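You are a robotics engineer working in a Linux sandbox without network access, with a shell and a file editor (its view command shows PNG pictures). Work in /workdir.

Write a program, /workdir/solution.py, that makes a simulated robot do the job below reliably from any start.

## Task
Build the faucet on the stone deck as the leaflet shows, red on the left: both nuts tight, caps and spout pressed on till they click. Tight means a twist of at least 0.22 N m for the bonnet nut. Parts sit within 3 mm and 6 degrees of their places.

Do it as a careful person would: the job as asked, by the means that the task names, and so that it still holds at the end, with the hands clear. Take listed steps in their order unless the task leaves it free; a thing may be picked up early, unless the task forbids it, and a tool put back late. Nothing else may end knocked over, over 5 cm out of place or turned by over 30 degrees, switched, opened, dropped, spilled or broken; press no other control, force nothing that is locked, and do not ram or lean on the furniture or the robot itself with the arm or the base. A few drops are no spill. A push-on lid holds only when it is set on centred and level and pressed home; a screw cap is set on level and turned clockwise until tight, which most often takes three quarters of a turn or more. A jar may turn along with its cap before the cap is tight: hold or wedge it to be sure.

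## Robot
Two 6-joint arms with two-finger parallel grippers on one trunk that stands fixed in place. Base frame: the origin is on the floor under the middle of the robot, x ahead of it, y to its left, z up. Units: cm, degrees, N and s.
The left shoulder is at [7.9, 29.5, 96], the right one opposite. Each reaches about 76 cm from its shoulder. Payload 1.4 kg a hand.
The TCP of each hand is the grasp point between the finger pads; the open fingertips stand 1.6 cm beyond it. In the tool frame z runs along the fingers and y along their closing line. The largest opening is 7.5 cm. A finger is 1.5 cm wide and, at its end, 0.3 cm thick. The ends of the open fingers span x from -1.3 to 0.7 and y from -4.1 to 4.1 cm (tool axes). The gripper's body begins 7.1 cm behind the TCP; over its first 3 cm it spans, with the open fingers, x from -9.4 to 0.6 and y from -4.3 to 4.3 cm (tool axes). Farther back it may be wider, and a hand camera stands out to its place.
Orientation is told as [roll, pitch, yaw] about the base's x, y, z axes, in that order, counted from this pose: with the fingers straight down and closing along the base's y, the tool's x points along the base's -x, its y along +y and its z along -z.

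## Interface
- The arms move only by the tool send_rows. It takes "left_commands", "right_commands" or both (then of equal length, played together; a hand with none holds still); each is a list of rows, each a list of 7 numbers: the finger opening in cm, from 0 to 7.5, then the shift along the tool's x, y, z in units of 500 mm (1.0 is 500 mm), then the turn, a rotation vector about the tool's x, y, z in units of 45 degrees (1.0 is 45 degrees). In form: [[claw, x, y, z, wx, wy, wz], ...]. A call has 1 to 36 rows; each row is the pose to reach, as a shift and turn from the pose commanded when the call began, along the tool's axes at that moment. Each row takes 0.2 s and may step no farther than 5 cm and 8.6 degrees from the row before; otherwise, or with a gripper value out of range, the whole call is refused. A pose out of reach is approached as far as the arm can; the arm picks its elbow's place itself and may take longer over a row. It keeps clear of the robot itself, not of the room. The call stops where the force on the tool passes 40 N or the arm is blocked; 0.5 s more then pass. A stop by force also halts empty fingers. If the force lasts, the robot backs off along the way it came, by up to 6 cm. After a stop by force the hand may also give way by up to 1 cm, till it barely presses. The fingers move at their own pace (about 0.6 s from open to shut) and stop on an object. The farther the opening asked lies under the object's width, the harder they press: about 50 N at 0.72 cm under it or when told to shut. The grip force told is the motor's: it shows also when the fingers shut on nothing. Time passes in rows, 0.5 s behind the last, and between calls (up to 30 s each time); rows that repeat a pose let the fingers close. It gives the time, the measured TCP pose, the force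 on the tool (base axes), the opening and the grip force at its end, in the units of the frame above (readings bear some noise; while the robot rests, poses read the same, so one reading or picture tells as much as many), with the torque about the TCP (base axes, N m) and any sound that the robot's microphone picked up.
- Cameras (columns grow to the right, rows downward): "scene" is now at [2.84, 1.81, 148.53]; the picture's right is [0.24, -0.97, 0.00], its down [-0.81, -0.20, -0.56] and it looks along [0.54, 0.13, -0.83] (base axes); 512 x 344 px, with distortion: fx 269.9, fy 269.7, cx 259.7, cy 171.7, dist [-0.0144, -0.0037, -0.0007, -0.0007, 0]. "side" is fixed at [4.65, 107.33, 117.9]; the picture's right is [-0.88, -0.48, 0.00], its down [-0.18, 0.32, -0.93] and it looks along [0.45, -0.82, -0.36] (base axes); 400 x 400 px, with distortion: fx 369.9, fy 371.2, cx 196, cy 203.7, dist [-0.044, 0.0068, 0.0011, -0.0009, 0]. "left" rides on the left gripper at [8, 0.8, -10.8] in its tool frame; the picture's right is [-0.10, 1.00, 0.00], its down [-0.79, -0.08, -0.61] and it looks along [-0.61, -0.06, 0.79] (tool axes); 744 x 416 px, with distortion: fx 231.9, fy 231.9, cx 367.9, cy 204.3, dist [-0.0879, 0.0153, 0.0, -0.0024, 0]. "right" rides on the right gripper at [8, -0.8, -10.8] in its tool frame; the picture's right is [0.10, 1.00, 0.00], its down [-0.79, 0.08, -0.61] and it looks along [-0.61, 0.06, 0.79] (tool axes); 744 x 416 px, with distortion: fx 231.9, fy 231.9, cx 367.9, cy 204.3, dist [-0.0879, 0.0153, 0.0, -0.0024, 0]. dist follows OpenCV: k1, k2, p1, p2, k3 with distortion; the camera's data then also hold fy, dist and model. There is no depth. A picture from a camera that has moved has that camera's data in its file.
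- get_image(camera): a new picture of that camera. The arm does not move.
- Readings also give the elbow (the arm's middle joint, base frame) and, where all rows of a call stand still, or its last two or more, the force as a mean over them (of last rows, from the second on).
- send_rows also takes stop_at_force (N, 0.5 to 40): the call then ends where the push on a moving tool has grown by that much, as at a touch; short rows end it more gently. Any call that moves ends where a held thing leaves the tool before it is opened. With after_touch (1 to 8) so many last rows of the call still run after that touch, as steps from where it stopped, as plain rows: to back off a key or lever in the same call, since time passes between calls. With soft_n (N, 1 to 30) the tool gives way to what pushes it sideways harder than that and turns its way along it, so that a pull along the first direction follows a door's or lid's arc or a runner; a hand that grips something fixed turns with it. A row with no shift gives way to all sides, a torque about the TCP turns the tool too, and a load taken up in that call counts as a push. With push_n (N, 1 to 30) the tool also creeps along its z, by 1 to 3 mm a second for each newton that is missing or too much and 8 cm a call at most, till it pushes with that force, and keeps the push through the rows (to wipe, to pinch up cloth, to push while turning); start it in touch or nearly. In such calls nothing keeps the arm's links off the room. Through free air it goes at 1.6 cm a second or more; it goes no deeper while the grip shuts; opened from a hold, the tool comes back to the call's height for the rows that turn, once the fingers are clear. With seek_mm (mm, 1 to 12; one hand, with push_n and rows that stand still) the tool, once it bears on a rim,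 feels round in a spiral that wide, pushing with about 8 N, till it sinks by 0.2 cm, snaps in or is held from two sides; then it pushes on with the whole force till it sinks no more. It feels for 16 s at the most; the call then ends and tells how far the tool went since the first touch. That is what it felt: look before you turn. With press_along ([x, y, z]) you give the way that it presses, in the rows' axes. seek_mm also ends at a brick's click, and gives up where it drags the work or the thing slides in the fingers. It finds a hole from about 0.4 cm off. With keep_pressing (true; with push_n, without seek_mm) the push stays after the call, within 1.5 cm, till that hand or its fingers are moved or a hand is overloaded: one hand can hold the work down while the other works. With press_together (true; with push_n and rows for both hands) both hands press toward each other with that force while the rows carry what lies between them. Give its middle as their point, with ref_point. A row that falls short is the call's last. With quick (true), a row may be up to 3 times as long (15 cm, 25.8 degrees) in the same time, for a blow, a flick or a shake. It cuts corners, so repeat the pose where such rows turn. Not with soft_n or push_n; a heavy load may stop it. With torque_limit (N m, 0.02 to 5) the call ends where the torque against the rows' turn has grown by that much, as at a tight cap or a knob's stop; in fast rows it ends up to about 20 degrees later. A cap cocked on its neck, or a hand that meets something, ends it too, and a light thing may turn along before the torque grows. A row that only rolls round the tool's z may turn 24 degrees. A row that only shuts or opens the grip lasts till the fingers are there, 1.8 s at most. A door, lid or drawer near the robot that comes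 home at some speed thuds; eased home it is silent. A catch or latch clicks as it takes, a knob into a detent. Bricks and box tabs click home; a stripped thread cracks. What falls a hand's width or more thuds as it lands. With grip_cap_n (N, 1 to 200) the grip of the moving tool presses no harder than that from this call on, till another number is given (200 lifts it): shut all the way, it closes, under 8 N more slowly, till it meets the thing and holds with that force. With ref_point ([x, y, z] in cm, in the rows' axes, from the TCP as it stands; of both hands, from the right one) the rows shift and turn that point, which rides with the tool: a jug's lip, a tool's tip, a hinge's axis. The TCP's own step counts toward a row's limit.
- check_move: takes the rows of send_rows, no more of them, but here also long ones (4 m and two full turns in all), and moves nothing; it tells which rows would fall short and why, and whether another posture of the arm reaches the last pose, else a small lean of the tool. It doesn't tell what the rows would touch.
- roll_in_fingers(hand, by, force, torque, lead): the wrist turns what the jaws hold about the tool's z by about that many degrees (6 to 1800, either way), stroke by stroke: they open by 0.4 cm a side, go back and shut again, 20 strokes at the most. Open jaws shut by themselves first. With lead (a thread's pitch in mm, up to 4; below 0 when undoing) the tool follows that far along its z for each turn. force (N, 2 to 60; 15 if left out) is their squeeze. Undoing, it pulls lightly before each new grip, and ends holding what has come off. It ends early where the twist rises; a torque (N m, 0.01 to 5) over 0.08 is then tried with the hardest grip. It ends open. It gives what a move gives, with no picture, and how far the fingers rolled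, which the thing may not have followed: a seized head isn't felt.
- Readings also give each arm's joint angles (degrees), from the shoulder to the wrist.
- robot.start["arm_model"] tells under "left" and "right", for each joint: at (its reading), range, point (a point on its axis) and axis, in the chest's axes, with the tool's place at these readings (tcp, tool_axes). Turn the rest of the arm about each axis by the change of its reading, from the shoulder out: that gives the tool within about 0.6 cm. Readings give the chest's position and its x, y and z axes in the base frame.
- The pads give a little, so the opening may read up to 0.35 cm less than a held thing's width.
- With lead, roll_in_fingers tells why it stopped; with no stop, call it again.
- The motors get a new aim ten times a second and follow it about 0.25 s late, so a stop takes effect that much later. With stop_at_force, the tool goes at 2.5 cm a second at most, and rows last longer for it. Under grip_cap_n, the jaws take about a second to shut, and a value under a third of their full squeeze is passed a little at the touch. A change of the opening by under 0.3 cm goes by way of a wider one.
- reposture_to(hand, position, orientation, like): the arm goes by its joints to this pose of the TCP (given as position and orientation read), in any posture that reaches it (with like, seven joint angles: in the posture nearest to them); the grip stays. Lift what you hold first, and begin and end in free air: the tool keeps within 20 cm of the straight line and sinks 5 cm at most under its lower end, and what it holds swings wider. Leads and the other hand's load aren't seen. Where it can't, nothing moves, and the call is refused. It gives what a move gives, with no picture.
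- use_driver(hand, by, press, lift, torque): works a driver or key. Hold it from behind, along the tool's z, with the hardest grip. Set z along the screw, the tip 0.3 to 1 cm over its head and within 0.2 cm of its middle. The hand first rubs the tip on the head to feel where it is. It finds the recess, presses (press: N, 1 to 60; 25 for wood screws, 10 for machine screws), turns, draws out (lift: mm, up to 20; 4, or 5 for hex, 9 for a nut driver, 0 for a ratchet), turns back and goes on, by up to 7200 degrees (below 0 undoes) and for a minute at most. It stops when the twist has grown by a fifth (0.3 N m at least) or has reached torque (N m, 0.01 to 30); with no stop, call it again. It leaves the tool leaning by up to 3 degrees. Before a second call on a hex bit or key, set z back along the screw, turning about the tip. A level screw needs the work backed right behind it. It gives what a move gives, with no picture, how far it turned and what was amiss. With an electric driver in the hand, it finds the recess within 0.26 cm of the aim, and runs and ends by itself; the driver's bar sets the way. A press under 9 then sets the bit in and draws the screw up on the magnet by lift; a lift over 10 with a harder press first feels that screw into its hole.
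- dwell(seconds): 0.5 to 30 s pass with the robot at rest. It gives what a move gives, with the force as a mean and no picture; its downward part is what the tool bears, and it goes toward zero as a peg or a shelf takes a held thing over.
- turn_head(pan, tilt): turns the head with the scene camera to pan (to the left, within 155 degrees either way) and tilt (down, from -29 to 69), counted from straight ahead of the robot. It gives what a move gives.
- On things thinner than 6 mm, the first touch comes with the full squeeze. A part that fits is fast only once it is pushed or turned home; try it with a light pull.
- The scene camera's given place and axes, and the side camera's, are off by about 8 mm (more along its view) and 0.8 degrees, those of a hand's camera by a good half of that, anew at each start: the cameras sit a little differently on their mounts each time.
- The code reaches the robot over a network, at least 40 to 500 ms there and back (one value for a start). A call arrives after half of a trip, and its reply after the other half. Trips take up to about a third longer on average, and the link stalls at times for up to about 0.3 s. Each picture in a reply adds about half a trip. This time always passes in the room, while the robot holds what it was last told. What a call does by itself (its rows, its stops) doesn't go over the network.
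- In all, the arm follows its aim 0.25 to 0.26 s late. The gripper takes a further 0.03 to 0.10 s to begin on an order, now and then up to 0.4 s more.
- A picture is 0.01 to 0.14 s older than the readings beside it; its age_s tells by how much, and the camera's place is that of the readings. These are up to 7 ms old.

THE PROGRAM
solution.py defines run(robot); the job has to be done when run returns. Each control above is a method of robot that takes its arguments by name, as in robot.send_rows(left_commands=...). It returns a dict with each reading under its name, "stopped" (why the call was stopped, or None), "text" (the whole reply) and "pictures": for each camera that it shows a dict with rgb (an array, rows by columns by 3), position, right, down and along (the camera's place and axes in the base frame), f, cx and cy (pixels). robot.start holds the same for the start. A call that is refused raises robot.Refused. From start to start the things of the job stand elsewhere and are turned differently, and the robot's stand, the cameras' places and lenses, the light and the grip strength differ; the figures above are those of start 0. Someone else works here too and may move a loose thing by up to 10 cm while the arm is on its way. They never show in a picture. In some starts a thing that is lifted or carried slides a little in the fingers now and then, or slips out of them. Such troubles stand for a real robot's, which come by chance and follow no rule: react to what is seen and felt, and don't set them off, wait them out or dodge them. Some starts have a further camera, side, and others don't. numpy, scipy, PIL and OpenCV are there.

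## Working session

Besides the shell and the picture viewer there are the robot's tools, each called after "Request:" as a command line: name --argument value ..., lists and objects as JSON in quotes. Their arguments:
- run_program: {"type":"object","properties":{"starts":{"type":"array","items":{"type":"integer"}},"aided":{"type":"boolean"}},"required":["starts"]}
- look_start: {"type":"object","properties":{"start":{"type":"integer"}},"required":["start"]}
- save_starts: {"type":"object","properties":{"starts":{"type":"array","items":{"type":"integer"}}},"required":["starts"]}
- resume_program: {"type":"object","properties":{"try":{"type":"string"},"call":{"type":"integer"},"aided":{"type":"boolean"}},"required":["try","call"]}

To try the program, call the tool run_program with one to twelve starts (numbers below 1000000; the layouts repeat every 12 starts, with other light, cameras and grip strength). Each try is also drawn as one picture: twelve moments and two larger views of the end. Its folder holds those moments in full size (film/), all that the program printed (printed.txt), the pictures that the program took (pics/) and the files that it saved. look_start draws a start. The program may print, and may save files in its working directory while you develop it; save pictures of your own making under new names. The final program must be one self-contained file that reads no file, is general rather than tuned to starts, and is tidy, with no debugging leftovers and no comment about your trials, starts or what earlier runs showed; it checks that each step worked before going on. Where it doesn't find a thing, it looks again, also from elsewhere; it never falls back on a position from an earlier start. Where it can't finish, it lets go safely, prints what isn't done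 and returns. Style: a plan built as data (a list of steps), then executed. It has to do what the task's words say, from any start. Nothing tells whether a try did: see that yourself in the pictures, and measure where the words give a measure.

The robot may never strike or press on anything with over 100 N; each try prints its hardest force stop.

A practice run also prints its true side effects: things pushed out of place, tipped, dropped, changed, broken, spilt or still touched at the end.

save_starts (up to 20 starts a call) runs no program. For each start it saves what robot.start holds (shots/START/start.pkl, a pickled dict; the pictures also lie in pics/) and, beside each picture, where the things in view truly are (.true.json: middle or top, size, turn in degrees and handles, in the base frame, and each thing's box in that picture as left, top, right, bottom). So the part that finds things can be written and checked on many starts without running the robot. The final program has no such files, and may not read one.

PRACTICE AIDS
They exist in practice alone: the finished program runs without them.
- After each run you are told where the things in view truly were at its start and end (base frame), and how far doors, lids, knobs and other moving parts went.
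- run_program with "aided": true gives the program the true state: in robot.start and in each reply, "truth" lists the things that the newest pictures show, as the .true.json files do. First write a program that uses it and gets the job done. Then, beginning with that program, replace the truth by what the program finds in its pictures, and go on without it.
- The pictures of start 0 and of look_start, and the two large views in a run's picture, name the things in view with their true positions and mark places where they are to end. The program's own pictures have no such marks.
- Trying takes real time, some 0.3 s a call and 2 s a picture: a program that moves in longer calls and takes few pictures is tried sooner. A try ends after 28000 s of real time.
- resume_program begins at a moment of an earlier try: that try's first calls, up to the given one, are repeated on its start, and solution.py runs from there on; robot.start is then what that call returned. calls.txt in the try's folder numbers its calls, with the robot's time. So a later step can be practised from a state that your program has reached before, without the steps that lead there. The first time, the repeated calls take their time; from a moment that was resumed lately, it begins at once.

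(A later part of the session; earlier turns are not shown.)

```bash
cd /workdir && cat src/80_scene.py dev/spy.py dev/y1.py dev/build.sh
```

```text
# ----------------------------------------------------------------------------------------------
# The scene: where the things are, and how pictures tell it.
# ----------------------------------------------------------------------------------------------

class Thing:
    """Its pose in the belief is given from its holder: an arm, another thing, or (None) the floor.
    rest is its pose over the floor that it last rested on. Without one, it is as it was laid out."""

    def __init__(self, kind, rest=None):
        self.kind, self.holder = kind, None
        self.rest, self.on_stand = (frame(Z * kind.raised), True) if rest is None else (rest, False)

    @property
    def shape(self):
        return self.kind.shape + self.kind.stand if self.on_stand else self.kind.shape

    @property
    def fallen(self):
        return self.rest[2, 2] < 0.9

    @property
    def lying(self):
        return abs(self.rest[2, 2]) < 0.9

    @property
    def fitted(self):
        return isinstance(self.holder, Thing)


@dataclass(eq=False)
class Shot:
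    """A view with the arm that took it (None for the head), as that arm then stood."""
    view: View
    arm: Arm = None
    q: np.ndarray = None
    gap: float = 0.0


def grid(lo, hi, gap):
    """Points all over a rectangle of the bench."""
    return np.stack(np.meshgrid(*(np.arange(a, b, gap) for a, b in zip(lo, hi)), [BENCH_Z]), axis=-1)[:, :, 0]


WORK_AREA = (20, -60), (86, 84)


class Scene:
    def __init__(self):
        self.deck, self.trays, self.rings = Thing(DECK), [Thing(TRAY), Thing(TRAY)], [Thing(RING), Thing(RING)]
        self.parts = [Thing(kind) for kind in PARTS]
        self.things = [self.deck, *self.trays, *self.rings, *self.parts]
        self.belief = Belief([(side, name) for side in SIDES for name in Arm.UNKNOWNS] + ["head", *self.things])
        self.empty_stands, self.last_seen, self.letdowns = Shape(), {}, []

    def known(self, things=None):
        return [thing for thing in (self.things if things is None else things) if thing in self.belief.poses]

    def base(self, holder):
        if holder is None:
            return self.belief.fixed(np.eye(4))
        return holder.hand() if isinstance(holder, Arm) else self.estimate(holder)

    def estimate(self, thing):
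        return self.base(thing.holder) @ self.belief.frame(thing)

    def pose(self, thing):
        pose = self.belief.poses[thing]
        return pose if thing.holder is None else self.base(thing.holder).pose @ pose

    def foot(self, thing):
        return self.pose(thing)[:3, 3]

    def hand_over(self, thing, holder, noise):
        """From now on the thing moves with this holder."""
        self.belief.assign(thing, self.base(holder).inverse() @ self.estimate(thing), noise)
        thing.holder = holder

    def forget(self, thing):
        self.last_seen[thing] = self.foot(thing)
        thing.holder = None
        del self.belief.poses[thing]

    def give_up(self, thing):
        """The thing is not where it was believed to be."""
        self.letdowns.append((thing.kind, self.pose(thing)))
        self.forget(thing)

    def distrust(self, kind, pose):
        """How often such a thing was sought in vain in this pose."""
        return sum(other is kind and norm((pose - tried)[:3, 3]) < 1 and pose[:3, 2] @ tried[:3, 2] > 0.8
                   for other, tried in self.letdowns)

    def floor(self, points, slab=True):
        """The height of the bench, tray or slab under each point."""
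        heights = np.full(np.shape(points)[:-1], BENCH_Z)
        for thing in self.known(self.trays + [self.deck] * slab):
            half, top = (SLAB_HALF, SLAB_TOP) if thing is self.deck else (TRAY_HALF, TRAY_FLOOR)
            within = (abs(apply(inverse(self.pose(thing)), points)[..., :2]) < half).all(-1)
            heights = np.where(within, BENCH_Z + top, heights)
        return heights

    def room(self, feet, others):
        """How much free space there is round things that stand at these feet."""
        rooms = [np.min([shape.distance(feet + Z * height) for height in (0.3, 2.0, 5.0)], axis=0)
                 for shape in (Shape(others.cones), others)]
        return np.where(feet[..., 2] > BENCH_Z + SLAB_TOP / 2, *rooms)

    def solids(self, without=(), keep=lambda thing, foot: True):
        poses = {thing: self.pose(thing) for thing in self.known() if thing not in without}
        return joined([self.empty_stands] + [thing.shape.moved(pose) for thing, pose in poses.items() if keep(thing, pose[:3, 3])])

    def camera(self, shot):
        """The shot's camera as now believed. The view is put there."""
        mount = self.belief.frame((shot.arm.side, "mount") if shot.arm else "head")
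        camera = shot.arm.hand(shot.q) @ mount if shot.arm else mount
        shot.view.pose = camera.pose
        return camera

    def blind(self, shot):
        return (fingers(shot.gap) + PALM).moved(shot.arm.hand(shot.q).pose) if shot.arm else Shape()

    def screens(self, shot, point, without):
        """What may hide a thing at this point from the shot."""
        ray = point - shot.view.eye

        def in_the_way(thing, foot):
            along = np.clip((foot - shot.view.eye) @ ray / (ray @ ray), 0, 1)
            return thing is self.deck or thing.kind is not TRAY and (
                without is self.deck or norm(foot - shot.view.eye - along * ray) < 6 + thing.kind.height)

        return self.blind(shot) + self.solids([without], in_the_way)

    def calibrate(self, shot):
        """The fingers' outline tells how the camera sits on the hand."""
        mount, view = self.belief.frame((shot.arm.side, "mount")), shot.view
        view.pose = mount.pose
        H = -mount.about(view.eye)
        before = H @ self.belief.cov @ H.T + spread(0.02, 0.05)
        match = locate(view, fingers(shot.gap), np.eye(4), before, view.eye)
        if match.score > 0.5:
            self.belief.learn(H, before, step_between(np.eye(4), match.pose, view.eye), match.spread)

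    def match(self, shot, thing, estimate, extra=0.0, heeded=FAST_PAINTS):
        """Look for the thing near this estimate. Gives the match and what it would teach the belief."""
        camera, kind = self.camera(shot), thing.kind
        pivot = apply(estimate.pose, Z * kind.height / 2)
        H = estimate.about(pivot) - camera.about(pivot)
        ray = pivot - shot.view.eye
        shift, tilt = ((0.001, 0.001, 0.002), 0.1) if kind is DECK else ((0.002, 0.002, 0.012), 1.0)
        before = H @ self.belief.cov @ H.T + spread(np.array(shift) * norm(ray), tilt, turn_onto(Z, ray)) + extra
        match = locate(shot.view, thing.shape, estimate.pose, before, pivot, self.screens(shot, pivot, thing), heeded)
        return match, (H, before, step_between(estimate.pose, match.pose, pivot), match.spread)

    def observe(self, shot, thing, upset=None, heeded=FAST_PAINTS):
        """Mend the belief from a shot. Tells whether the thing was there, or None if it is out of sight.
        upset is the covariance of a shift that the thing may or may not have made since it was last seen."""
        match, lesson = self.match(shot, thing, self.estimate(thing), heeded=heeded)
        if match.share < (0.12 if thing is self.deck else 0.25):
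            return None
        least = thing.kind.faint * (0.8 if thing.holder else 1.0)
        if upset is not None and match.score < 1.8 * thing.kind.faint:
            self.belief.blur(thing, upset)
            other, other_lesson = self.match(shot, thing, self.estimate(thing))
            if other.score > max(match.score + 0.06, least):
                match, lesson = other, other_lesson
            else:
                self.belief.blur(thing, -upset)
        if match.score > least:
            self.belief.learn(*lesson)
        return match.score > least

    def pinch(self, thing, arm, pad):
        """The arm's fingers have shut on the thing at its point pad: that lies midway between them, and its axis along them."""
        self.hand_over(thing, arm, spread((0.07, 0.3, 0.07), 1.5) + spread(0, (0, 0, 3), inverse(arm.hand().pose)[:3, :3]))
        held = self.belief.frame(thing)
        point, axis = apply(held.pose, pad), held.pose[:3, 2]
        H = np.array([held.about(point)[1], cross(axis, Y) @ held.about(point)[3:]])
        before = H @ self.belief.cov @ H.T + np.diag([0.02, 0.5]) ** 2
        self.belief.learn(H, before, -np.array([point[1], math.degrees(axis[1])]), np.zeros((2, 2)))

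    def likeness(self, shot, thing, spots):
        """How much the shot looks like the thing resting at each spot, and at what yaw."""
        self.camera(shot)
        kind, long = thing.kind, thing.kind.large or thing.lying and thing.kind.height > 7
        view, middle = shot.view.halved() if long else shot.view, apply(thing.rest, Z * kind.height / 2)
        near = np.flatnonzero(view.shows(spots + middle) & (norm(spots - view.eye) < (62 if shot.arm else 150)))
        uv = view.project(spots[near] + middle)
        _, tiles = np.unique(uv // (20 if long else 40) @ (1, 1000), return_inverse=True)
        period = 360 if thing.lying else kind.period or 1
        yaws = np.arange(0, period, 5 if kind.large else 10 if long or kind is HANDLE else 30)
        scores = np.zeros((len(spots), len(yaws)), np.float32)
        for inside in (tiles == tile for tile in range(tiles.max(initial=-1) + 1)):
            anchor = spots[near[inside]].mean(0)
            slides = uv[inside] - view.project(anchor + middle)
            reach = np.ceil(abs(slides).max(0)).astype(int) + 1
            for i, yaw in enumerate(yaws):
                sketch = Sketch(view, thing.shape.moved(upright(anchor, yaw) @ thing.rest))
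                if len(sketch.points) < 8 or sketch.share < 0.5:
                    break
                table = cv2.GaussianBlur(sketch.scores(view, np.eye(4), reach), (0, 0), 0.6)
                scores[near[inside], i] = sample(table, (slides + reach)[None])[0]
                if scores[near[inside]].max() < 0.08:
                    break
        return scores.max(1), yaws[scores.argmax(1)]

    def suggestions(self, shots, thing, area, count):
        """The poses on the bench where the shots agree best that the thing rests."""
        kind = thing.kind
        spots = grid(*area, 0.7 if kind.large else 0.3)
        size, spots = spots.shape[:2], spots.reshape(-1, 3)
        spots[:, 2] = self.floor_for(thing, spots)
        scores, yaws = map(np.array, zip(*(self.likeness(shot, thing, spots) for shot in shots)))
        nearby = np.array([cv2.dilate(score.reshape(size), np.ones((5, 5))).ravel() for score in scores])
        agreed, poses = nearby.max(0) * 0.3 + np.sort(nearby, axis=0)[-2:].mean(0) * 0.7, []
        while len(poses) < count and agreed.max() > 0.15:
            gaps = norm(spots - spots[agreed.argmax()])
            agreed[gaps < kind.radius + 1] = 0
            shot, i = np.unravel_index((scores * (gaps < 1.5)).argmax(), scores.shape)
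            flips = [upright(spots[i], yaws[shot, i] + flip) @ thing.rest for flip in (0, 180)]
            if self.is_free(thing, flips[0]):
                poses += flips[:1 + (kind is DECK or thing.lying)]
        return poses

    def floor_for(self, thing, points):
        return BENCH_Z if thing.kind.large else self.floor(points)

    def is_free(self, thing, pose):
        """Whether nothing else is known to be there."""
        if thing.kind is TRAY:
            return all(norm(self.foot(tray) - pose[:3, 3]) > 20 for tray in self.known(self.trays))
        if thing.lying:
            return np.mean(self.solids().distance(apply(pose, thing.shape.skin)) < 0.02) < 0.25
        others = self.solids(keep=lambda other, _: other.kind is not TRAY)
        return self.room((pose @ inverse(thing.rest))[:3, 3], others) > 0.6 * thing.kind.radius

    def resting(self, thing, shift):
        """How unsure the pose of a thing is that was found on the bench."""
        if thing.kind.large:
            return spread((shift, shift, 0.05), (0.15, 0.15, 5))
        if thing.lying:
            return spread((shift, shift, 0.2), (3, 3, 10))
        return spread((shift, shift, 0.12), (3, 3, 10) if thing.kind is HANDLE else (1, 1, 12))

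    def ranges(self, shots, point):
        """The shots that show the point, the nearest first, each with its distance."""
        ranges = {shot: norm(self.camera(shot).pose[:3, 3] - point) for shot in shots}
        return {shot: ranges[shot] for shot in sorted(shots, key=ranges.get) if shot.view.shows(point, 10)}

    def weigh(self, thing, pose, shots):
        """How well the nearest shots bear out that the thing rests about there, and where just."""
        doubt, merits, weights = self.resting(thing, 0.8), [], []
        for shot, distance in self.ranges(shots, apply(pose, Z * thing.kind.height / 2)).items():
            if len(merits) < 3:
                match, _ = self.match(shot, thing, self.belief.fixed(pose), doubt, PAINTS)
                if match.share > 0.4:
                    merits.append(match.score / thing.kind.plain)
                    weights.append(match.share ** 2 / distance ** 3)
                    if merits[-1] > 0.45:
                        pose, doubt = match.pose, match.spread + self.resting(thing, 0.2) * 0.3
        return np.average(merits, weights=weights) if merits else 0.0, pose

    def guises(self, thing):
        """The thing in each way that it may be resting now."""
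        if thing not in self.last_seen:
            return [Thing(thing.kind)]
        on_stand = thing.on_stand and len(thing.kind.stand.cones) > 0
        return [Thing(thing.kind)] * on_stand + [Thing(thing.kind, rest) for rest in thing.kind.rests]

    def find(self, things, shots, area=WORK_AREA):
        """Look for things whose places are unknown. Tells whether all were found."""
        missing = {kind: [thing for thing in things if thing.kind is kind and thing not in self.belief.poses]
                   for kind in (thing.kind for thing in things)}
        offers = []
        for kind, alike in missing.items():
            for guise in max(map(self.guises, alike), key=len, default=()):
                count = len(alike) + (10 if guise.lying or kind is HANDLE else 3)
                for pose in self.suggestions(shots[:1] if kind.large else shots, guise, area, count):
                    merit, pose = self.weigh(guise, pose, shots)
                    if merit > (0.45 if guise.fallen else 0.6):
                        offers.append((merit - 0.05 * guise.fallen - 0.2 * self.distrust(kind, pose), guise, pose))
        for _, guise, pose in sorted(offers, key=lambda offer: -offer[0]):
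            if missing[guise.kind] and self.is_free(guise, pose):
                thing = missing[guise.kind].pop(0)
                thing.rest, thing.on_stand = guise.rest, guise.on_stand
                self.settle(thing, pose)
                for shot in shots if guise.kind.large else list(self.ranges(shots, pose[:3, 3]))[:3]:
                    self.observe(shot, thing, heeded=PAINTS)
        return not any(missing.values())

    def settle(self, thing, pose):
        """The thing rests on the floor, in about this pose."""
        under = pose @ inverse(thing.rest)
        spot = under[:3, 3] * (1, 1, 0)
        thing.holder, pose = None, upright(spot + Z * self.floor_for(thing, spot), heading(under[:3, 0])) @ thing.rest
        self.belief.assign(thing, self.belief.fixed(pose), self.resting(thing, 2.0 if thing is self.deck else 0.6))


import pickle, time, os, io, traceback
np.set_printoptions(precision=2, suppress=True, linewidth=250)
TRUE_NAME = {'deck': 'faucet deck', 'tall base': 'tall handle base', 'gasket': 'spout gasket', 'low base': 'low spout base', 'spout': 'gooseneck spout'}
RESUME = None
ONLY = None
_print = print
def print(*a):
    with open("trace.txt", "a") as f: _print(*a, file=f)


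class Spy:
    def __init__(self, robot):
        self._r, self.start, self.Refused, self.calls, self.truth, self.time, self.log, self.looks = robot, robot.start, robot.Refused, 0, None, 0, [], []
    def __getattr__(self, name):
        if name.startswith("__"): raise AttributeError(name)
        f = getattr(self._r, name)
        def call(**kw):
            self.calls += 1
            r = f(**kw); self.time = r.get("time", self.time)
            if name == "get_image": self.truth, self.pic = r.get("truth"), r["pictures"][kw["camera"]]
            else:
                self.last = r
                ex = [l for l in r["text"].split("\n") if l and not l.startswith(("left", "right", "chest", "head", "time", "stops so"))]
                if ex: print(f"    [{self.calls}]", " | ".join(ex)[:260])
            return r
        return call


def true_of(w, thing):
    sc = w.scene; c = apply(sc.pose(thing), (-4.05 if thing.kind is SPOUT else 0, 0, thing.kind.height / 2))
    ts = [t for t in w.robot.truth or [] if t["name"] == TRUE_NAME.get(thing.kind.name, thing.kind.name)]
    return (min(ts, key=lambda t: norm(np.array(t["centre"]) - c)) if ts else None), c


def gauge(w):
    t, c = true_of(w, w.scene.deck)
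    if t: w.true_deck = upright((*t["centre"][:2], 74), t["yaw"] + 90)
    return w.true_deck @ inverse(w.scene.pose(w.scene.deck)) if hasattr(w, "true_deck") else np.eye(4)


def tell(w, thing):
    t, c = true_of(w, thing)
    if not t: return "(no truth)"
    G = gauge(w); e = apply(G, c) - t["centre"]; s = f"err {e} tilt {t['tilt']}/{angle_between(w.scene.pose(thing)[:3, 2], Z):.0f}"
    if thing.kind.period: s += f" yawerr {wrap(heading((G @ w.scene.pose(thing))[:3, 0]) - t['yaw'] - 90, thing.kind.period):.0f}"
    if thing.holder is not None and hasattr(w, "true_deck"):
        s += f" deckpos {apply(inverse(w.true_deck), t['centre'])[:2]} foot {t['foot_top_z'][0] - 74 - SLAB_TOP:.1f}"
        if thing.kind.period: s += f" yaw {wrap(t['yaw'] + 90 - heading(w.true_deck[:3, 0]), thing.kind.period):.0f}"
    return s


def patch(cls, name):
    def deco(f):
        old = getattr(cls, name)
        setattr(cls, name, lambda self, *a, **k: f(old, self, *a, **k))
    return deco

SCORES = []
@patch(Scene, "match")
def _(old, self, shot, thing, *a, **k):
    r = old(self, shot, thing, *a, **k); SCORES.append((thing, r[0].score, r[0].share)); return r


class Keeper(pickle.Pickler):
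    def persistent_id(self, obj):
        if isinstance(obj, Spy): return "robot"
        if isinstance(obj, (type, Kind)) and getattr(obj, "__module__", "") == Kind.__module__ or isinstance(obj, Kind):
            for k, v in globals().items():
                if v is obj: return k

def dumps(obj):
    f = io.BytesIO(); Keeper(f).dump(obj); return f.getvalue()

def loads(data, robot=None):
    u = pickle.Unpickler(io.BytesIO(data)); u.persistent_load = lambda k: robot if k == "robot" else globals()[k]; return u.load()


@patch(Worker, "look")
def _(old, self, arm, *things):
    SCORES.clear(); view = arm.look()
    os.makedirs("looks", exist_ok=True)
    pic = dict(self.robot.pic); pic["rgb"] = cv2.imencode(".png", pic["rgb"][..., ::-1])[1]
    leg, self.leg = self.leg, None
    open(f"looks/{self.robot.calls:04d}.pkl", "wb").write(dumps(dict(pic=pic, worker=self, side=arm.side, things=things, truth=self.robot.truth)))
    self.leg = leg; arm.look = lambda: view; SEEN.clear()
    try: shot = old(self, arm, *things)
    finally: del arm.look
    if things:
        main = things[-1]; sc = lambda t: "/".join(f"{s:.2f}"[1:] for th, s, sh in SCORES if th is t)
        print(f"    look[{self.robot.calls}]", " ".join(f"{''.join(x[0] for x in t.kind.name.split())}:{'FT'[int(SEEN[t])]}{sc(t)}" for t in things if SEEN.get(t) is not None), tell(self, main) if self.scene.known([main]) else "")
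    return shot

SEEN = {}
@patch(Scene, "observe")
def _(old, self, shot, thing, *a, **k):
    SEEN[thing] = old(self, shot, thing, *a, **k); return SEEN[thing]

@patch(Fitter, "search")
def _(old, self, thing, post):
    n = self.robot.calls
    try: old(self, thing, post)
    finally:
        ts = [(t["centre"], t["tilt"]) for t in self.robot.truth or [] if t["name"] == TRUE_NAME.get(thing.kind.name, thing.kind.name)]
        print(f"  searched[{n}] {thing.kind.name}: truth {ts}", (self.scene.foot(thing), "fitted" * thing.fitted, tell(self, thing)) if self.scene.known([thing]) else "NOT FOUND")

@patch(Worker, "drag")
def _(old, self, thing, hook, slide):
    print(f"  drag {thing.kind.name} at {self.scene.foot(thing)} {hook} {slide}"); return old(self, thing, hook, slide)

DROPS = {}
@patch(Worker, "pick_up")
def _(old, self, thing, hold):
    old(self, thing, hold); arm = thing.holder; start = int(os.getcwd().split("start")[-1])
    for drop in DROPS.get(start, []):
        if drop[0] is thing.kind:
            DROPS[start].remove(drop); print("  FORCED DROP", drop[1:])
            hand = arm.hand().pose; spot = min(free_spots(self.scene, thing), key=lambda p: norm(p - hand[:3, 3]) + 50 * (p[2] > 78) * (len(drop) < 4))
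            goal = swung(hand, turn(hand[:3, 1] * drop[2]), hand[:3, 3]); goal[:3, 3] = spot + Z * drop[1]
            self.travel(arm, within_reach(arm.side, goal, 2)); arm.grip(7.5); self.checked(arm, arm.grip(0.0))

def hold_text(h, T):
    H = h.hand(T); return f"{h.side} lean {h.grip.lean} tip {h.grip.tip}{f' bite {h.grip.bite}' * bool(h.grip.bite)} off {wrap(hand_yaw(H) - heading(outward(h.side, T[:3, 3]))):.0f} spare {solve(h.side, H)[1]:.1f}{' head-on' * h.head_on}"

@patch(Worker, "approach")
def _(old, self, thing, hold):
    print(f"  approach {thing.kind.name} at {self.scene.foot(thing)}", hold_text(hold, self.scene.pose(thing))); return old(self, thing, hold)

@patch(Worker, "creep")
def _(old, self, arm, miss, way, backs):
    n = self.robot.calls; old(self, arm, miss, way, backs); print(f"    crept in {self.robot.calls - n}, miss", miss() + way * backs[-1])

@patch(Worker, "shut")
def _(old, self, arm, thing):
    try: old(self, arm, thing)
    finally: print(f"    shut gap {arm.gap} force {self.robot.last[arm.side + '_gripper_force']}")

@patch(Worker, "set_down")
def _(old, self, arm, hold, pose, rest):
    print(f"  set_down at {pose[:3, 3]} tilt {angle_between(pose[:3, 2], Z):.0f}", hold_text(hold, pose)); return old(self, arm, hold, pose, rest)

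@patch(Fitter, "insert")
def _(old, self, arm, hold, post):
    print(f"  insert", hold_text(hold, self.on_axis(self.held(arm).kind, post, SEATS[self.held(arm).kind].height))); return old(self, arm, hold, post)

@patch(Fitter, "swing")
def _(old, self, arm, pose, angle, **o):
    r = old(self, arm, pose, angle, **o)
    if o: print(f"    swung to {wrap(hand_yaw(arm.hand().pose) - hand_yaw(self.holds[arm].hand(pose))):.0f} of {angle:.0f} F {arm.force} T {arm.torque} gap {arm.gap}")
    return r

@patch(Arm, "press")
def _(old, self, force, rows, *a, **o):
    r = old(self, force, rows, *a, **o); w = self.robot.worker; th = w.held(self)
    print(f"    press[{self.robot.calls}] {force} {o or ''} F {self.force} gap {self.gap}", "foot", apply(inverse(w.scene.pose(w.scene.deck)), w.scene.foot(th)) - Z * SLAB_TOP if th else "")
    return r

@patch(Arm, "play")
def _(old, self, aims, **o):
    lost = self.aim_lost; r = old(self, aims, **o)
    self.robot.log.append(dict(call=self.robot.calls, side=self.side, aim=aims[-1], lost=lost, read=self.read, F=self.force, T=self.torque, gap=self.gap, o=o, n=len(aims), stopped=r, t=self.robot.time))
    return r

@patch(Worker, "survey")
def _(old, self, things):
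    try: old(self, things)
    finally:
        sc = self.scene; print("  surveyed, missing:", [t.kind.name for t in sc.things if not sc.known([t])])
        if self.robot.truth and sc.known([sc.deck]):
            G = gauge(self); print("  off:", [(t.kind.name, round(norm(apply(G, c) - tr["centre"]), 1)) for t in sc.known(sc.parts) for tr, c in [true_of(self, t)] if tr and norm(apply(G, c) - tr["centre"]) > 0.7])


def checkpoint(fitter, index):
    fitter.leg = None; open(f"state_{index}.pkl", "wb").write(dumps((fitter, fitter.robot.calls))); pickle.dump(fitter.robot.log, open("moves.pkl", "wb"))


def run(robot):
    spy = Spy(robot); first = 0; start = int(os.getcwd().split("start")[-1])
    if RESUME:
        fitter, spy.calls = loads(open(f"/workdir/runs/{RESUME[0]}/state_{RESUME[1]}.pkl", "rb").read(), spy); first = RESUME[1]
    else: fitter = Fitter(spy)
    spy.worker = fitter; failed = []
    try:
        for index, step in enumerate(PLAN):
            if index < first or ONLY and not ONLY(start, index, step): continue
            checkpoint(fitter, index); print(f"STEP {index} {describe(step)} call {spy.calls} t {spy.time} cpu {time.process_time():.0f}")
            if step[1:] and step[1:] in [PLAN[i][1:] for i in failed]: continue
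            try: ok = carry_out(fitter, step)
            except Exception: print(traceback.format_exc()); ok = False
            if not ok:
                failed.append(index); print("FAILED", index)
                if len(failed) > 2 or index == 0: break
                with contextlib.suppress(Mishap): fitter.recover()
                if not carry_out(fitter, ("stand_clear",)): break
        carry_out(fitter, ("stand_clear",))
    except Exception: print(traceback.format_exc()); failed.append("crash")
    with contextlib.suppress(Exception): print("CLICKED", [p for p in POSTS if fitter.clicked(p)])
    checkpoint(fitter, "end"); print("END", failed, f"calls {spy.calls} t {spy.time} cpu {time.process_time():.0f}"); _print("END", failed, f"calls {spy.calls} t {spy.time} cpu {time.process_time():.0f}")

DROPS = {12: [(RED_CARTRIDGE, 9, 30), (BLUE_CAP, 8, 40), (ROD, 10, 30)],
         14: [(NUT, 8, 45), (ROD_CAP, 6, 40), (SPOUT, 14, 20)],
         17: [(TALL_BASE, 8, 45), (HANDLE, 8, 40), (LOW_BASE, 8, 45)]}
#!/bin/bash
# usage: dev/build.sh extra.py ...   -> solution.py
cd /workdir && cat src/*.py "$@" > solution.py && python3 -m py_compile solution.py && wc -l solution.py
```

```bash
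cd /workdir/runs && for s in 4 7 24 17; do echo "=== $s"; awk '/^STEP 33/{p=1} /^STEP 36/{p=0} p' 021_start$s/trace.txt | cut -c1-190 | head -42; done
```

```text
=== 4
STEP 33 fit spout shank call 637 t 1239.4 cpu 167
  approach spout at [ 62.57 -19.82  74.08] right lean 78 tip 10.6 off -8 spare 20.3
    look[642] s:T.44/.50 err [ 0.36  0.06 -0.11] tilt 0/0 yawerr 0
    look[644] s:T.38/.38 err [ 0.36  0.06 -0.11] tilt 0/0 yawerr 0
    crept in 4, miss [-0.05  0.07 -0.21]
    shut gap 2.15 force 54.9
    look[651] s:T.31/.30 err [ 0.33 -0.06  0.13] tilt 2/1 yawerr 0 deckpos [ -1.54 -38.97] foot -3.7 yaw -3
  insert right lean 78 tip 10.6 off -40 spare 2.7
    look[655] s:T.38/.41 err [-0.07 -0.33  0.39] tilt 4/3 yawerr -0 deckpos [-6.07 -1.18] foot 7.9 yaw 1
    look[657] s:T.40/.42 err [-0.07 -0.22  0.23] tilt 4/3 yawerr 0 deckpos [-5.23 -0.53] foot 6.2 yaw 0
fit spout shank: the right arm would be stretched too far
  insert right lean 78 tip 10.6 off -40 spare 2.7
    look[660] s:T.39/.42 err [-0.12 -0.27  0.28] tilt 4/3 yawerr -0 deckpos [-6.07 -1.18] foot 8.1 yaw 1
    look[662] s:T.41/.43 err [-0.07 -0.21  0.25] tilt 4/3 yawerr -0 deckpos [-5.23 -0.43] foot 5.9 yaw 1
fit spout shank: the right arm would be stretched too far
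  insert right lean 78 tip 10.6 off -40 spare 2.7
    look[665] s:T.40/.41 err [-0.05 -0.22  0.37] tilt 3/3 yawerr -0 deckpos [-6.07 -1.08] foot 8.1 yaw 1
    look[667] s:T.41/.43 err [-0.04 -0.29  0.28] tilt 3/3 yawerr -1 deckpos [-5.22 -0.33] foot 6.0 yaw 1
fit spout shank: the right arm would be stretched too far
  insert right lean 78 tip 10.6 off -40 spare 2.7
    look[670] s:T.39/.42 err [-0.1  -0.21  0.26] tilt 4/3 yawerr -0 deckpos [-6.07 -1.18] foot 8.1 yaw 1
    look[672] s:T.40/.43 err [-0.07 -0.21  0.29] tilt 3/3 yawerr 0 deckpos [-5.23 -0.43] foot 6.1 yaw 0
fit spout shank: the right arm would be stretched too far
  insert right lean 78 tip 10.6 off -40 spare 2.7
    look[675] s:T.38/.41 err [-0.17 -0.2   0.31] tilt 3/3 yawerr -0 deckpos [-5.97 -1.09] foot 8.2 yaw 1
    look[677] s:T.40/.43 err [-0.01 -0.22  0.26] tilt 3/3 yawerr 1 deckpos [-5.22 -0.33] foot 6.1 yaw 0
fit spout shank: the right arm would be stretched too far
  insert right lean 78 tip 10.6 off -40 spare 2.7
    look[680] s:T.41/.42 err [-0.09 -0.16  0.26] tilt 3/3 yawerr -0 deckpos [-6.07 -1.08] foot 8.2 yaw 1
    look[682] s:T.40/.43 err [ 0.05 -0.24  0.23] tilt 3/3 yawerr -1 deckpos [-5.32 -0.32] foot 6.1 yaw 1
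fit spout shank: the right arm would be stretched too far
  insert right lean 78 tip 10.6 off -40 spare 2.7
    look[685] s:T.40/.42 err [-0.1  -0.19  0.32] tilt 4/3 yawerr -0 deckpos [-6.17 -1.18] foot 8.1 yaw 1
    look[687] s:T.42/.44 err [-0.04 -0.22  0.2 ] tilt 3/3 yawerr 0 deckpos [-5.22 -0.33] foot 6.1 yaw 0
fit spout shank: the right arm would be stretched too far
FAILED 33
  set_down at [ 62.59 -19.79  74.05] tilt 0 right lean 78 tip 10.6 off -8 spare 20.2
    look[692] s:T.42/.43 err [ 0.33 -0.01  0.02] tilt 2/3 yawerr -0 deckpos [ -1.55 -39.07] foot -3.6 yaw -3
    press[694] 3  F [-5.2 -1.4  3.6] gap 2.15 foot [  3.04 -39.25  -6.37]
STEP 34 square spout shank call 700 t 1363.4 cpu 174
STEP 35 press_home spout shank call 700 t 1363.4 cpu 174
=== 7
STEP 33 fit spout shank call 645 t 1205.6 cpu 106
  approach spout at [ 59.69 -25.51  74.31] right lean 71 tip 10.6 off -3 spare 22.8
    look[650] s:T.59/.49 err [0.19 0.1  0.03] tilt 0/0 yawerr -1
    look[652] s:T.37/.36 err [0.2  0.08 0.03] tilt 0/0 yawerr -1
    crept in 4, miss [0.02 0.02 0.01]
    shut gap 2.15 force 59.0
    look[659] s:T.42/.41 err [0.14 0.02 0.39] tilt 2/2 yawerr -0 deckpos [  1.54 -38.27] foot -3.7 yaw 5
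  insert right lean 71 tip 10.6 off -44 spare 4.0
    look[663] s:T.37/.37 err [-0.07 -0.3   0.12] tilt 3/3 yawerr -1 deckpos [-5.89 -0.41] foot 8.2 yaw 2
    look[665] s:T.41/.41 err [-0.16 -0.26  0.08] tilt 3/3 yawerr -1 deckpos [-5.6 -0.1] foot 6.3 yaw 2
    crept in 6, miss [0.27 0.31 0.78]
    look[672] s:T.39/.40 err [-0.17 -0.32  0.31] tilt 2/3 yawerr -0 deckpos [-4.91  0.13] foot 5.0 yaw 1
    crept in 4, miss [0.29 0.34 0.73]
    press[677] 8  F [-5.2 -1.6  7.3] gap 2.15 foot [-0.78 -0.3   2.63]
    [678] heard: snap
    press[678] 14  F [-9.1  1.5  9.6] gap 2.15 foot [-0.33 -0.26  2.45]
    press[679] 1  F [-8.3  0.7  1.5] gap 2.15 foot [-0.46 -0.29  2.63]
    look[683] s:T.57/.56 err [-0.05 -0.02 -0.26] tilt 0/0 yawerr 0 deckpos [-5.11  0.12] foot 2.7 yaw -2
STEP 34 square spout shank call 683 t 1267.3 cpu 109
STEP 35 press_home spout shank call 683 t 1267.3 cpu 109
=== 24
STEP 33 fit spout shank call 662 t 1264.5 cpu 106
  approach spout at [62.36 -9.91 74.17] left lean 71 tip 10.6 off 37 spare 3.1
    look[667]  err [ 0.38 -0.07 -0.01] tilt 0/0 yawerr 0
    look[669] s:T.38/.37 err [ 0.35 -0.06 -0.03] tilt 0/0 yawerr 0
    crept in 4, miss [ 0.01  0.07 -0.15]
    shut gap 2.16 force 49.8
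    look[676] s:T.28/.34 err [ 0.2  -0.03  0.38] tilt 2/1 yawerr -1 deckpos [  0.48 -39.  ] foot -4.1 yaw 0
  insert left lean 71 tip 10.6 off 2 spare 24.7
    look[680] s:T.41/.39 err [0.17 0.13 0.05] tilt 5/4 yawerr -1 deckpos [-6.1  -0.11] foot 7.9 yaw 1
    look[682] s:T.41/.40 err [0.3  0.01 0.1 ] tilt 4/4 yawerr -1 deckpos [-6.4  -0.11] foot 5.8 yaw 1
    crept in 3, miss [-0.02 -0.01 -0.26]
    look[686] s:T.43/.43 err [0.29 0.15 0.12] tilt 3/3 yawerr -1 deckpos [-5.   -0.19] foot 6.3 yaw 1
    crept in 1, miss [ 0.1  -0.01  0.12]
    press[688] 8  F [-15.3   0.7   4.6] gap 2.16 foot [-0.6  -0.08  3.06]
    press[689] 14  F [-16.2   0.5  12.5] gap 2.16 foot [ 0.24 -0.05  3.01]
    press[690] 21  F [-17.1   2.2  16.4] gap 2.16 foot [ 1.57 -0.05  3.08]
    [691] stopped in row 5 (left hand): the force on the tool passed its limit at 46 N (the readings are from after the stop); the commanded pose is now the measured one
    press[691] 28  F [-26.8   1.   12.5] gap 2.16 foot [1.55 0.11 3.14]
    press[692] 1  F [-14.8   0.2   4.3] gap 2.16 foot [1.46 0.16 3.25]
    look[696] s:T.57/.58 err [ 0.11  0.03 -0.19] tilt 2/1 yawerr -1 deckpos [-5.3   0.01] foot 2.4 yaw 1
STEP 34 square spout shank call 696 t 1324.3 cpu 108
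STEP 35 press_home spout shank call 696 t 1324.3 cpu 108
  approach spout at [55.53 29.26 82.91] left lean 36 tip 8.8 off 2 spare 10.8
    look[699] t:T.87 ch:T.36/.36 ch:T.36/.37 ric:T.85 bic:T.91 s:T.59/.59 err [ 0.07  0.02 -0.19] tilt 2/1 yawerr -0 deckpos [-5.3   0.01] foot 2.4 yaw 1
    look[701] s:T.55/.55 err [ 0.04  0.02 -0.17] tilt 2/1 yawerr -0 deckpos [-5.3   0.01] foot 2.4 yaw 1
    crept in 4, miss [-0.01 -0.06 -0.  ]
    shut gap 2.16 force 49.9
    [707] heard: snap
    press[707] 8  F [-0.2  0.5 13. ] gap 2.16 foot 
    press[708] 1  F [2.3 1.1 8.8] gap 2.16 foot 
    look[712] s:T.58/.58 err [-0.01  0.06 -0.12] tilt 0/0 yawerr -0 deckpos [-5.1  -0.09] foot 2.7 yaw 1
=== 17
STEP 33 fit spout shank call 631 t 1153.2 cpu 113
  approach spout at [ 62.68 -16.21  74.32] right lean 78 tip 10.6 off -15 spare 18.9
    look[636] s:T.52/.53 err [-0.17  0.03  0.08] tilt 0/0 yawerr -1
    look[638] s:T.43/.41 err [-0.17  0.02  0.1 ] tilt 0/0 yawerr -1
    crept in 5, miss [-0.06 -0.   -0.1 ]
    shut gap 2.16 force 59.6
    look[646] s:T.47/.47 err [0.03 0.21 0.45] tilt 2/1 yawerr -1 deckpos [31.97 25.62] foot -3.8 yaw 119
  insert right lean 78 tip 10.6 off -5 spare 5.2
    look[650] s:T.45/.45 err [0.48 0.17 0.6 ] tilt 5/4 yawerr -2 deckpos [ 4.07 -1.46] foot 7.2 yaw 166
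    look[652] s:T.41/.42 err [0.57 0.13 0.51] tilt 3/2 yawerr -2 deckpos [ 3.85 -1.47] foot 5.8 yaw 166
    crept in 5, miss [-0.01 -0.01 -0.06]
    look[658] s:T.39/.40 err [0.28 0.19 0.63] tilt 0/0 yawerr -2 deckpos [ 3.12 -1.2 ] foot 5.6 yaw 166
    crept in 1, miss [-0.06 -0.04 -0.14]
    press[660] 8  F [-2.2 -2.7  5.4] gap 2.16 foot [-1.    0.06  2.95]
    look[664] s:T.38/.35 err [0.31 0.27 0.37] tilt 3/0 yawerr 0 deckpos [ 3.29 -1.1 ] foot 2.2 yaw 166
STEP 34 square spout shank call 664 t 1206.6 cpu 116
  approach spout at [52.3  25.06 83.31] left lean 41 tip 8.8 off 52 spare 9.1
    look[670] t:T.99 tb:T.53 ch:T.32/.32 ric:T.80 bic:T.86 s:T.51/.51 err [ 0.15  0.17 -0.1 ] tilt 3/1 yawerr 0 deckpos [ 3.29 -1.1 ] foot 2.2 yaw 166
    look[672] s:T.51/.51 err [ 0.14  0.16 -0.11] tilt 3/1 yawerr 0 deckpos [ 3.29 -1.1 ] foot 2.2 yaw 166
    crept in 5, miss [0.04 0.02 0.38]
    shut gap 2.16 force 58.8
    swung to -120 of -120 F [-9.1 -2.4 -5.1] T [-0.02 -0.05  0.06] gap 2.16
    look[683] d:T.48/.48 s:T.59/.59 err [ 0.19 -0.15 -0.12] tilt 3/1 yawerr -0 deckpos [-4.02 -3.24] foot 2.2 yaw 46
  approach spout at [52.3  25.06 82.94] left lean 45 tip 4.2 off 67 spare 8.7 head-on
    look[686] d:F.41/.42 t:T.90 tb:T.43 tb:T.44 ch:T.38/.38 ch:T.31/.31 ric:T.58 bic:T.64 g:T.91 lb:T.43 lr:T.41 wrc:T.38 s:T.40/.40 err [ 0.14 -0.09 -0.01] tilt 3/2 yawerr -0 deckpos [-4.02
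    look[688] s:T.40/.40 err [ 0.11 -0.07  0.02] tilt 3/2 yawerr -0 deckpos [-4.02 -3.24] foot 2.2 yaw 46
    crept in 4, miss [-0.04 -0.02 -0.07]
    shut gap 2.26 force 59.1
    swung to -22 of -22 F [ 5.  -3.9  2.9] T [-0.07 -0.01  0.07] gap 2.26
    look[698] d:F.41/.41 lb:T.57 s:T.40/.40 err [-0.05 -0.21  0.2 ] tilt 3/1 yawerr -0 deckpos [-5.15 -1.47] foot 2.3 yaw 20
  approach spout at [52.31 25.05 83.35] left lean 41 tip 4.2 off 63 spare 8.7 head-on
    look[700] d:F.40/.42 t:T.99 tb:T.45 tb:T.48 ch:T.38/.38 ch:T.32/.32 ric:T.74 bic:T.67 g:T.92 lb:T.48 lr:T.46 wrc:T.40 s:T.41/.41 err [ 0.02 -0.21  0.16] tilt 3/2 yawerr -1 deckpos [-5.15
    look[702] s:T.46/.46 err [ 0.04 -0.19  0.14] tilt 3/2 yawerr -1 deckpos [-5.15 -1.47] foot 2.3 yaw 20
    crept in 4, miss [-0.01 -0.02 -0.08]
    shut gap 2.16 force 59.2
    swung to -18 of -20 F [ 3.1 -5.   0.2] T [ 0.32 -0.56  0.03] gap 2.16
    look[712] d:T.42/.42 lb:T.56 s:T.48/.48 err [ 0.08 -0.08  0.12] tilt 2/2 yawerr -1 deckpos [-5.32 -0.18] foot 2.4 yaw 2
STEP 35 press_home spout shank call 712 t 1291.0 cpu 124
  approach spout at [52.31 25.05 83.33] left lean 65 tip 4.2 off -8 spare 25.9 head-on
    look[716] d:F.39/.40 t:T.86 tb:T.46 tb:T.35 ch:T.38/.38 ch:T.24/.22 ric:T.39 bic:T.61 g:T.96 lb:T.51 lr:T.53 wrc:T.23 s:T.37/.37 err [ 0.14 -0.05  0.03] tilt 2/3 yawerr -1 deckpos [-5.32
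    look[718] s:T.48/.51 err [ 0.11 -0.06  0.02] tilt 2/3 yawerr -1 deckpos [-5.32 -0.18] foot 2.4 yaw 2
    crept in 4, miss [0.04 0.05 0.03]
```

```bash
cd /workdir && cat dev/m1.py | head -150; cat dev/p1.py | head -60
```

```text
from p1 import *
class Mock:
    class Refused(Exception): pass
    def __init__(s,n):
        s.start=pickle.load(open(f'/workdir/shots/{n}/start.pkl','rb')); s.r=dict(s.start); s.t=0; s.calls=0; s.pics=0; s.turned=0; s.minspare=9; s.room=(9,)
    def send_rows(s,left_commands=None,right_commands=None,**o):
        side='left' if left_commands else 'right'; rows=left_commands or right_commands; arm=s.w.arms[side]; prev=np.eye(4); s.calls+=1
        assert 1<=len(rows)<=36
        for r in rows:
            T=frame(np.array(r[1:4])*50,turn(np.array(r[4:])*45)); st=step_between(prev,T,prev[:3,3]); prev=T
            assert norm(st[:3])<=5 and norm(st[3:])<=8.6,st
            q,sp=solve(side,arm.aim@T); s.minspare=min(s.minspare,sp)
            assert ((q>JOINT_RANGE[:,0])&(q<JOINT_RANGE[:,1])).all(),q
        P=arm.aim@T; text=''; stopped=None; th=s.w.held(arm)
        if 'push_n' in o and s.w.holds and not (th and s.w.leg.stop):
            if th: P=shifted(P,Z*(SEATS[th.kind].height+th.kind.raised-s.w.on_deck(th)[0]))
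            text='heard: snap'*(o['push_n']>8.5 and (not th or bool(SEATS[th.kind].click_forces)) and s.clicky)
        s.r[side+'_ft_torque']=[0,0,0]
        if 'torque_limit' in o:
            s.turned+=1
            if s.turned%9==0 and o['torque_limit']<0.2: s.r[side+'_ft_torque']=[0,0,0.7]
        s.r[side+'_position']=P[:3,3]; s.r[side+'_orientation']=Rotation.from_matrix(P[:3,:3]@FINGERS_DOWN).as_euler('xyz',degrees=True)
        s.r[side+'_finger_gap']=rows[-1][0] or (s.w.holds[arm].grip.width-0.1 if arm in s.w.holds else 0); s.t+=0.2*len(rows)+0.8
        return dict(s.r,text=text,stopped=stopped,time=s.t)
    def reposture_to(s,**k): s.t+=1; s.calls+=1; return dict(s.r,text='')
def look(self,arm,*things):
    self.robot.pics+=1
Worker.look=look; Worker.study=lambda *a:None; Scene.calibrate=lambda *a:None
def forget(self,thing): self.last_seen[thing]=self.foot(thing); self.kept=self.pose(thing); thing.holder=None; del self.belief.poses[thing]
Scene.forget=forget
def search(self,thing,post): self.scene.belief.assign(thing,self.scene.belief.fixed(self.scene.kept),spread(.1,.1))
Fitter.search=search
LOG=[]
def wrapm(cls,name,f):
    old=getattr(cls,name); setattr(cls,name,lambda self,*a:(LOG.append(f(self,*a)),old(self,*a))[1])
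ab=lambda t:''.join(w[0] for w in t.kind.name.split())
wrapm(Worker,'drag',lambda w,t,h,s:f'{ab(t)} drag {h.side[0]}{h.lean}/{h.roll} {s[:2].round()}')
wrapm(Worker,'set_down',lambda w,a,h,p,r:f'{ab(w.held(a))} relay({w.leg.cost:.0f})')
wrapm(Fitter,'swing',lambda *a:'') if 0 else 0
def mock(n):
    rb=Mock(n); f=Fitter(rb); rb.w=f; sc,put=true_scene(n); t0=time.process_time()
    for a,b in zip(sc.things,f.scene.things):
        if sc.known([a]): f.scene.belief.assign(b,f.scene.belief.fixed(sc.pose(a)),spread(0.1,0.1))
    for pan,los in ROUNDS:
        for side in SIDES:
            for b,r,l in los[side]: f.travel(f.employ(side),within_reach(side,polar(side,b,r,98,l)))
    for step in PLAN[1:]+[("stand_clear",)]:
        rb.clicky=len(step)>1 and bool(SEATS[step[1]].click_forces)
        if not carry_out(f,step):
            th=f.part(*step[1:]); f.mount(th,step[2],0,0); f.holds.clear()
    print(n,f'calls {rb.calls} pics {rb.pics} t {rb.t:.0f} cpu {time.process_time()-t0:.0f} minspare {rb.minspare:.2f}','; '.join(LOG),flush=True); LOG.clear(); return f
if __name__=='__main__':
    for n in map(int,sys.argv[1:]): mock(n)
from e1 import *
def true_scene(n):
    sc=Scene(); trays,rings=pickle.load(open(f'/workdir/dev/cache_{n}.pkl','rb')); put=lambda t,T:sc.belief.assign(t,sc.belief.fixed(T),spread(0.1,0.1))
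    for t,T in list(zip(sc.trays,trays))+list(zip(sc.rings,rings)): put(t,T)
    for name,T in truth_of(n): put([t for t in sc.things if t.kind.name==name and t not in sc.belief.poses][0],T)
    return sc,put
def desc(h,T):
    H=h.hand(T); q,sp=solve(h.side,H); return f"{h.side[0].upper()}{h.grip.lean}/{sp:.1f}/{wrap(hand_yaw(H)-heading(outward(h.side,T[:3,3]))):.0f}"+('z' if h.head_on else '')
```

```bash
cd /workdir && cat src/20_shapes.py | sed -n 1,157p; sed -n 1,118p src/10_geometry.py | grep -E "^def |^[A-Z]"
```

```text
# ----------------------------------------------------------------------------------------------
# Shapes: cones and convex blocks, for finding things in pictures and for keeping clear of them.
# ----------------------------------------------------------------------------------------------

BARE, DARK, RED, BLUE, BRASS, WHITE, SKY, STEEL = range(-1, 7)


def dealt(counts):
    """For items that are to get so many points each: each point's item, and its share of the way along it."""
    counts = counts.astype(int)
    item = np.repeat(np.arange(len(counts)), counts)
    return item, ((np.arange(len(item)) - (np.cumsum(counts) - counts)[item] + 0.5) / counts[item])[:, None]


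class Shape:
    """cones: rows of foot, axis, length, radius at the foot, slope, paint, whether the foot's and the head's
    rims show as edges, bore. blocks: the planes of each. lines: the ends of the blocks' edges that show.
    marks: rows of a point and the paint there."""

    def __init__(self, cones=(), blocks=(), lines=(), marks=()):
        self.cones, self.blocks = np.reshape(cones, (-1, 13)), list(blocks)
        self.lines, self.marks = np.reshape(lines, (-1, 2, 3)), np.reshape(marks, (-1, 4))
        self.foot, self.axis = self.cones[:, :3], self.cones[:, 3:6]
        self.length, self.radius, self.slope, self.paint, self.foot_rim, self.head_rim, self.bore = self.cones[:, 6:].T

    def __add__(self, other):
        return joined([self, other])

    def moved(self, T):
        cones = np.hstack([apply(T, self.foot), self.axis @ T[:3, :3].T, self.cones[:, 6:]])
        back = inverse(T) if self.blocks else None
        marks = np.hstack([apply(T, self.marks[:, :3]), self.marks[:, 3:]])
        return Shape(cones, [planes @ back for planes in self.blocks], apply(T, self.lines), marks)

    @cached_property
    def planes(self):
        return np.vstack(self.blocks), np.cumsum([0] + [len(planes) for planes in self.blocks[:-1]])

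    def facing(self, eye):
        """For each cone the direction across its axis toward the eye, and the one across both."""
        side = unit(cross(self.axis, eye - self.foot + (1e-5, 2e-5, 3e-5)))
        return cross(side, self.axis), side

    def edges(self, eye, angle):
        """Points on the rims, outlines and lines, about that angle (radians) apart, and the edges' directions."""
        front, side = self.facing(eye)
        gap = angle * norm(eye - self.foot)
        head, head_radius = self.foot + self.length[:, None] * self.axis, self.radius + self.slope * self.length
        radii = np.array([self.radius * self.foot_rim, head_radius * self.head_rim, self.bore])
        rim, share = dealt(((radii > 0) * 2 * np.maximum(3, np.round(np.pi * radii / gap))).ravel())
        cone, cos, sin = rim % max(len(gap), 1), np.cos(2 * np.pi * share), np.sin(2 * np.pi * share)
        points = [np.vstack([self.foot, head, head])[rim] + radii.ravel()[rim, None] * (cos * front[cone] + sin * side[cone])]
        directions = [cos * side[cone] - sin * front[cone]]

        c = (self.radius + self.slope * dot(eye - self.foot, self.axis)) / np.maximum(dot(eye - self.foot, front), 1e-6)
        cone, share = dealt((abs(c) < 0.98) * np.round(self.length / gap))
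        for sign in (-1, 1):
            radial = c[cone, None] * front[cone] + sign * np.sqrt(1 - c[cone, None] ** 2) * side[cone]
            directions.append(self.axis[cone] + self.slope[cone, None] * radial)
            points.append(self.foot[cone] + self.radius[cone, None] * radial + share * self.length[cone, None] * directions[-1])

        along = self.lines[:, 1] - self.lines[:, 0]
        line, share = dealt(np.maximum(1, np.round(norm(along) / norm(eye - self.lines.mean(1)) / angle / 3)))
        return np.vstack(points + [self.lines[line, 0] + share * along[line]]), unit(np.vstack(directions + [along[line]]))

    def patches(self, eye):
        """Points on the painted surfaces that face the eye and in the bores that it looks into, and their paints."""
        front, side = self.facing(eye)
        share = np.repeat([0.3, 0.7, 1.0, 1.0], [3, 3, 6, 6])
        phi = np.concatenate([[-0.6, 0.0, 0.6] * 2, np.arange(12) * np.pi / 3])[:, None]
        height = np.outer(self.length, share)
        radius = self.radius[:, None] + self.slope[:, None] * height
        radius[:, 6:12], radius[:, 12:] = (radius[:, 6:12] + self.bore[:, None]) / 2, 0.4 * self.bore[:, None]
        points = (self.foot[:, None] + height[..., None] * self.axis[:, None]
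                  + radius[..., None] * (np.cos(phi) * front[:, None] + np.sin(phi) * side[:, None]))
        looked_into = (self.bore > 0) & (dot(unit(eye - points[:, -1]), self.axis) > 0.2)
        paints = np.repeat(np.array([self.paint, np.where(looked_into, DARK, BARE)]).T, [12, 6], axis=1)
        return np.vstack([points[paints != BARE], self.marks[:, :3]]), np.append(paints[paints != BARE], self.marks[:, 3])

    @cached_property
    def skin(self):
        """Points all over the cones."""
        front, side = self.facing(np.array([97.0, 61.0, 13.0]))
        phi, height = np.arange(8)[:, None, None, None] * np.pi / 4, np.outer(np.linspace(0, 1, 4), self.length)[..., None]
        radius = self.radius[:, None] + self.slope[:, None] * height
        return (self.foot + height * self.axis + radius * (np.cos(phi) * front + np.sin(phi) * side)).reshape(-1, 3)

    def distance(self, points):
        """Roughly how far each point lies outside the shape."""
        h = points @ self.axis.T - dot(self.foot, self.axis)
        r2 = dot(points, points)[..., None] - 2 * points @ self.foot.T + dot(self.foot, self.foot) - h * h
        across = np.sqrt(np.maximum(r2, 0)) - self.radius - self.slope * np.clip(h, 0, self.length)
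        along = np.maximum(-h, h - self.length)
        gap = np.where((across > 0) & (along > 0), np.hypot(across, along), np.maximum(across, along)).min(-1, initial=99.0)
        if self.blocks:
            planes, starts = self.planes
            gap = np.minimum(gap, np.maximum.reduceat(points @ planes[:, :3].T + planes[:, 3], starts, axis=-1).min(-1))
        return gap

    def hides(self, points, eye, skin=0.015):
        """Which of the points the shape hides from the eye."""
        ray, hidden = eye - points, np.zeros(len(points), bool)
        if len(self.cones):
            h, dh = points @ self.axis.T - dot(self.foot, self.axis), ray @ self.axis.T + 1e-9
            enters, leaves = (skin - h) / dh, (self.length - skin - h) / dh
            t0, t1 = np.maximum(np.minimum(enters, leaves), 0), np.minimum(np.maximum(enters, leaves), 1)
            r, dr = self.radius - skin + self.slope * h, self.slope * dh
            a = dot(ray, ray)[:, None] - dh * dh - dr * dr
            b = dot(points, ray)[:, None] - ray @ self.foot.T - h * dh - r * dr
            c = dot(points, points)[:, None] - 2 * points @ self.foot.T + dot(self.foot, self.foot) - h * h - r * r
            t = np.array([t0, t1, np.minimum(np.maximum(-b / np.maximum(a, 1e-9), t0), t1)])
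            hidden = ((((a * t + 2 * b) * t + c).min(0) < 0) & (t0 < t1)).any(1)
        if self.blocks and len(points):
            planes, starts = self.planes
            rate = ray @ planes[:, :3].T + 1e-9
            t = -(points @ planes[:, :3].T + planes[:, 3] + skin) / rate
            enters = np.maximum.reduceat(np.where(rate < 0, np.maximum(t, 0), 0), starts, axis=1)
            hidden |= (enters < np.minimum.reduceat(np.where(rate > 0, np.minimum(t, 1), 1), starts, axis=1)).any(1)
        return hidden


def joined(shapes):
    return Shape(np.vstack([shape.cones for shape in shapes]), [planes for shape in shapes for planes in shape.blocks],
                 np.vstack([shape.lines for shape in shapes]), np.vstack([shape.marks for shape in shapes]))


def cone(a, b, ra, rb, paint=BARE, rims="", bore=0.0):
    """A cut cone from a to b. rims names the circles that show as edges: f for the foot's, h for the head's."""
    along = np.subtract(b, a)
    return Shape([*a, *unit(along), norm(along), ra, (rb - ra) / norm(along), paint, "f" in rims, "h" in rims, bore])


def lathe(*rows):
    """A turned part from rows of (from z, to z, radius there, radius here, paint, rims, bore)."""
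    return joined([cone(Z * z0, Z * z1, *rest) for z0, z1, *rest in rows])


def tube(path, radius):
    return joined([cone(a, b, radius, radius) for a, b in zip(path, path[1:])])


def block(corners, lines=()):
    """The convex hull of the corners. lines are the pairs of them that show as edges."""
    corners = np.array(corners, float)
    return Shape(blocks=[np.unique(ConvexHull(corners).equations.round(5), axis=0)], lines=[corners[list(pair)] for pair in lines])


def box(lo, hi, shown=False):
    lines = [(i, i | bit) for i in range(8) for bit in (1, 2, 4) if shown and not i & bit]
    return block(list(itertools.product(*zip(lo, hi))), lines)


def painted(half, height, paint):
    """Marks all over a level rectangle."""
    return Shape(marks=[(*half * share, height, paint) for share in itertools.product((-0.8, -0.3, 0.3, 0.8), repeat=2)])
X, Y, Z = np.eye(3)
def dot(a, b):
def cross(a, b):
def norm(v):
def unit(v):
def wrap(angle, period=360.0):
def angle_between(a, b):
def heading(v):
def turn(vector):
def turn_of(R):
def turn_onto(a, b):
def frame(p=(0, 0, 0), R=np.eye(3)):
def upright(p, yaw=0.0):
def inverse(T):
def apply(T, points):
def shifted(T, shift):
def swung(T, R, pivot):
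def nudged(T, step, pivot):
def step_between(A, B, pivot):
def line(A, B, gap=2.5):
def step_jacobian(arms):
def spread(shift, tilt, R=np.eye(3)):
```

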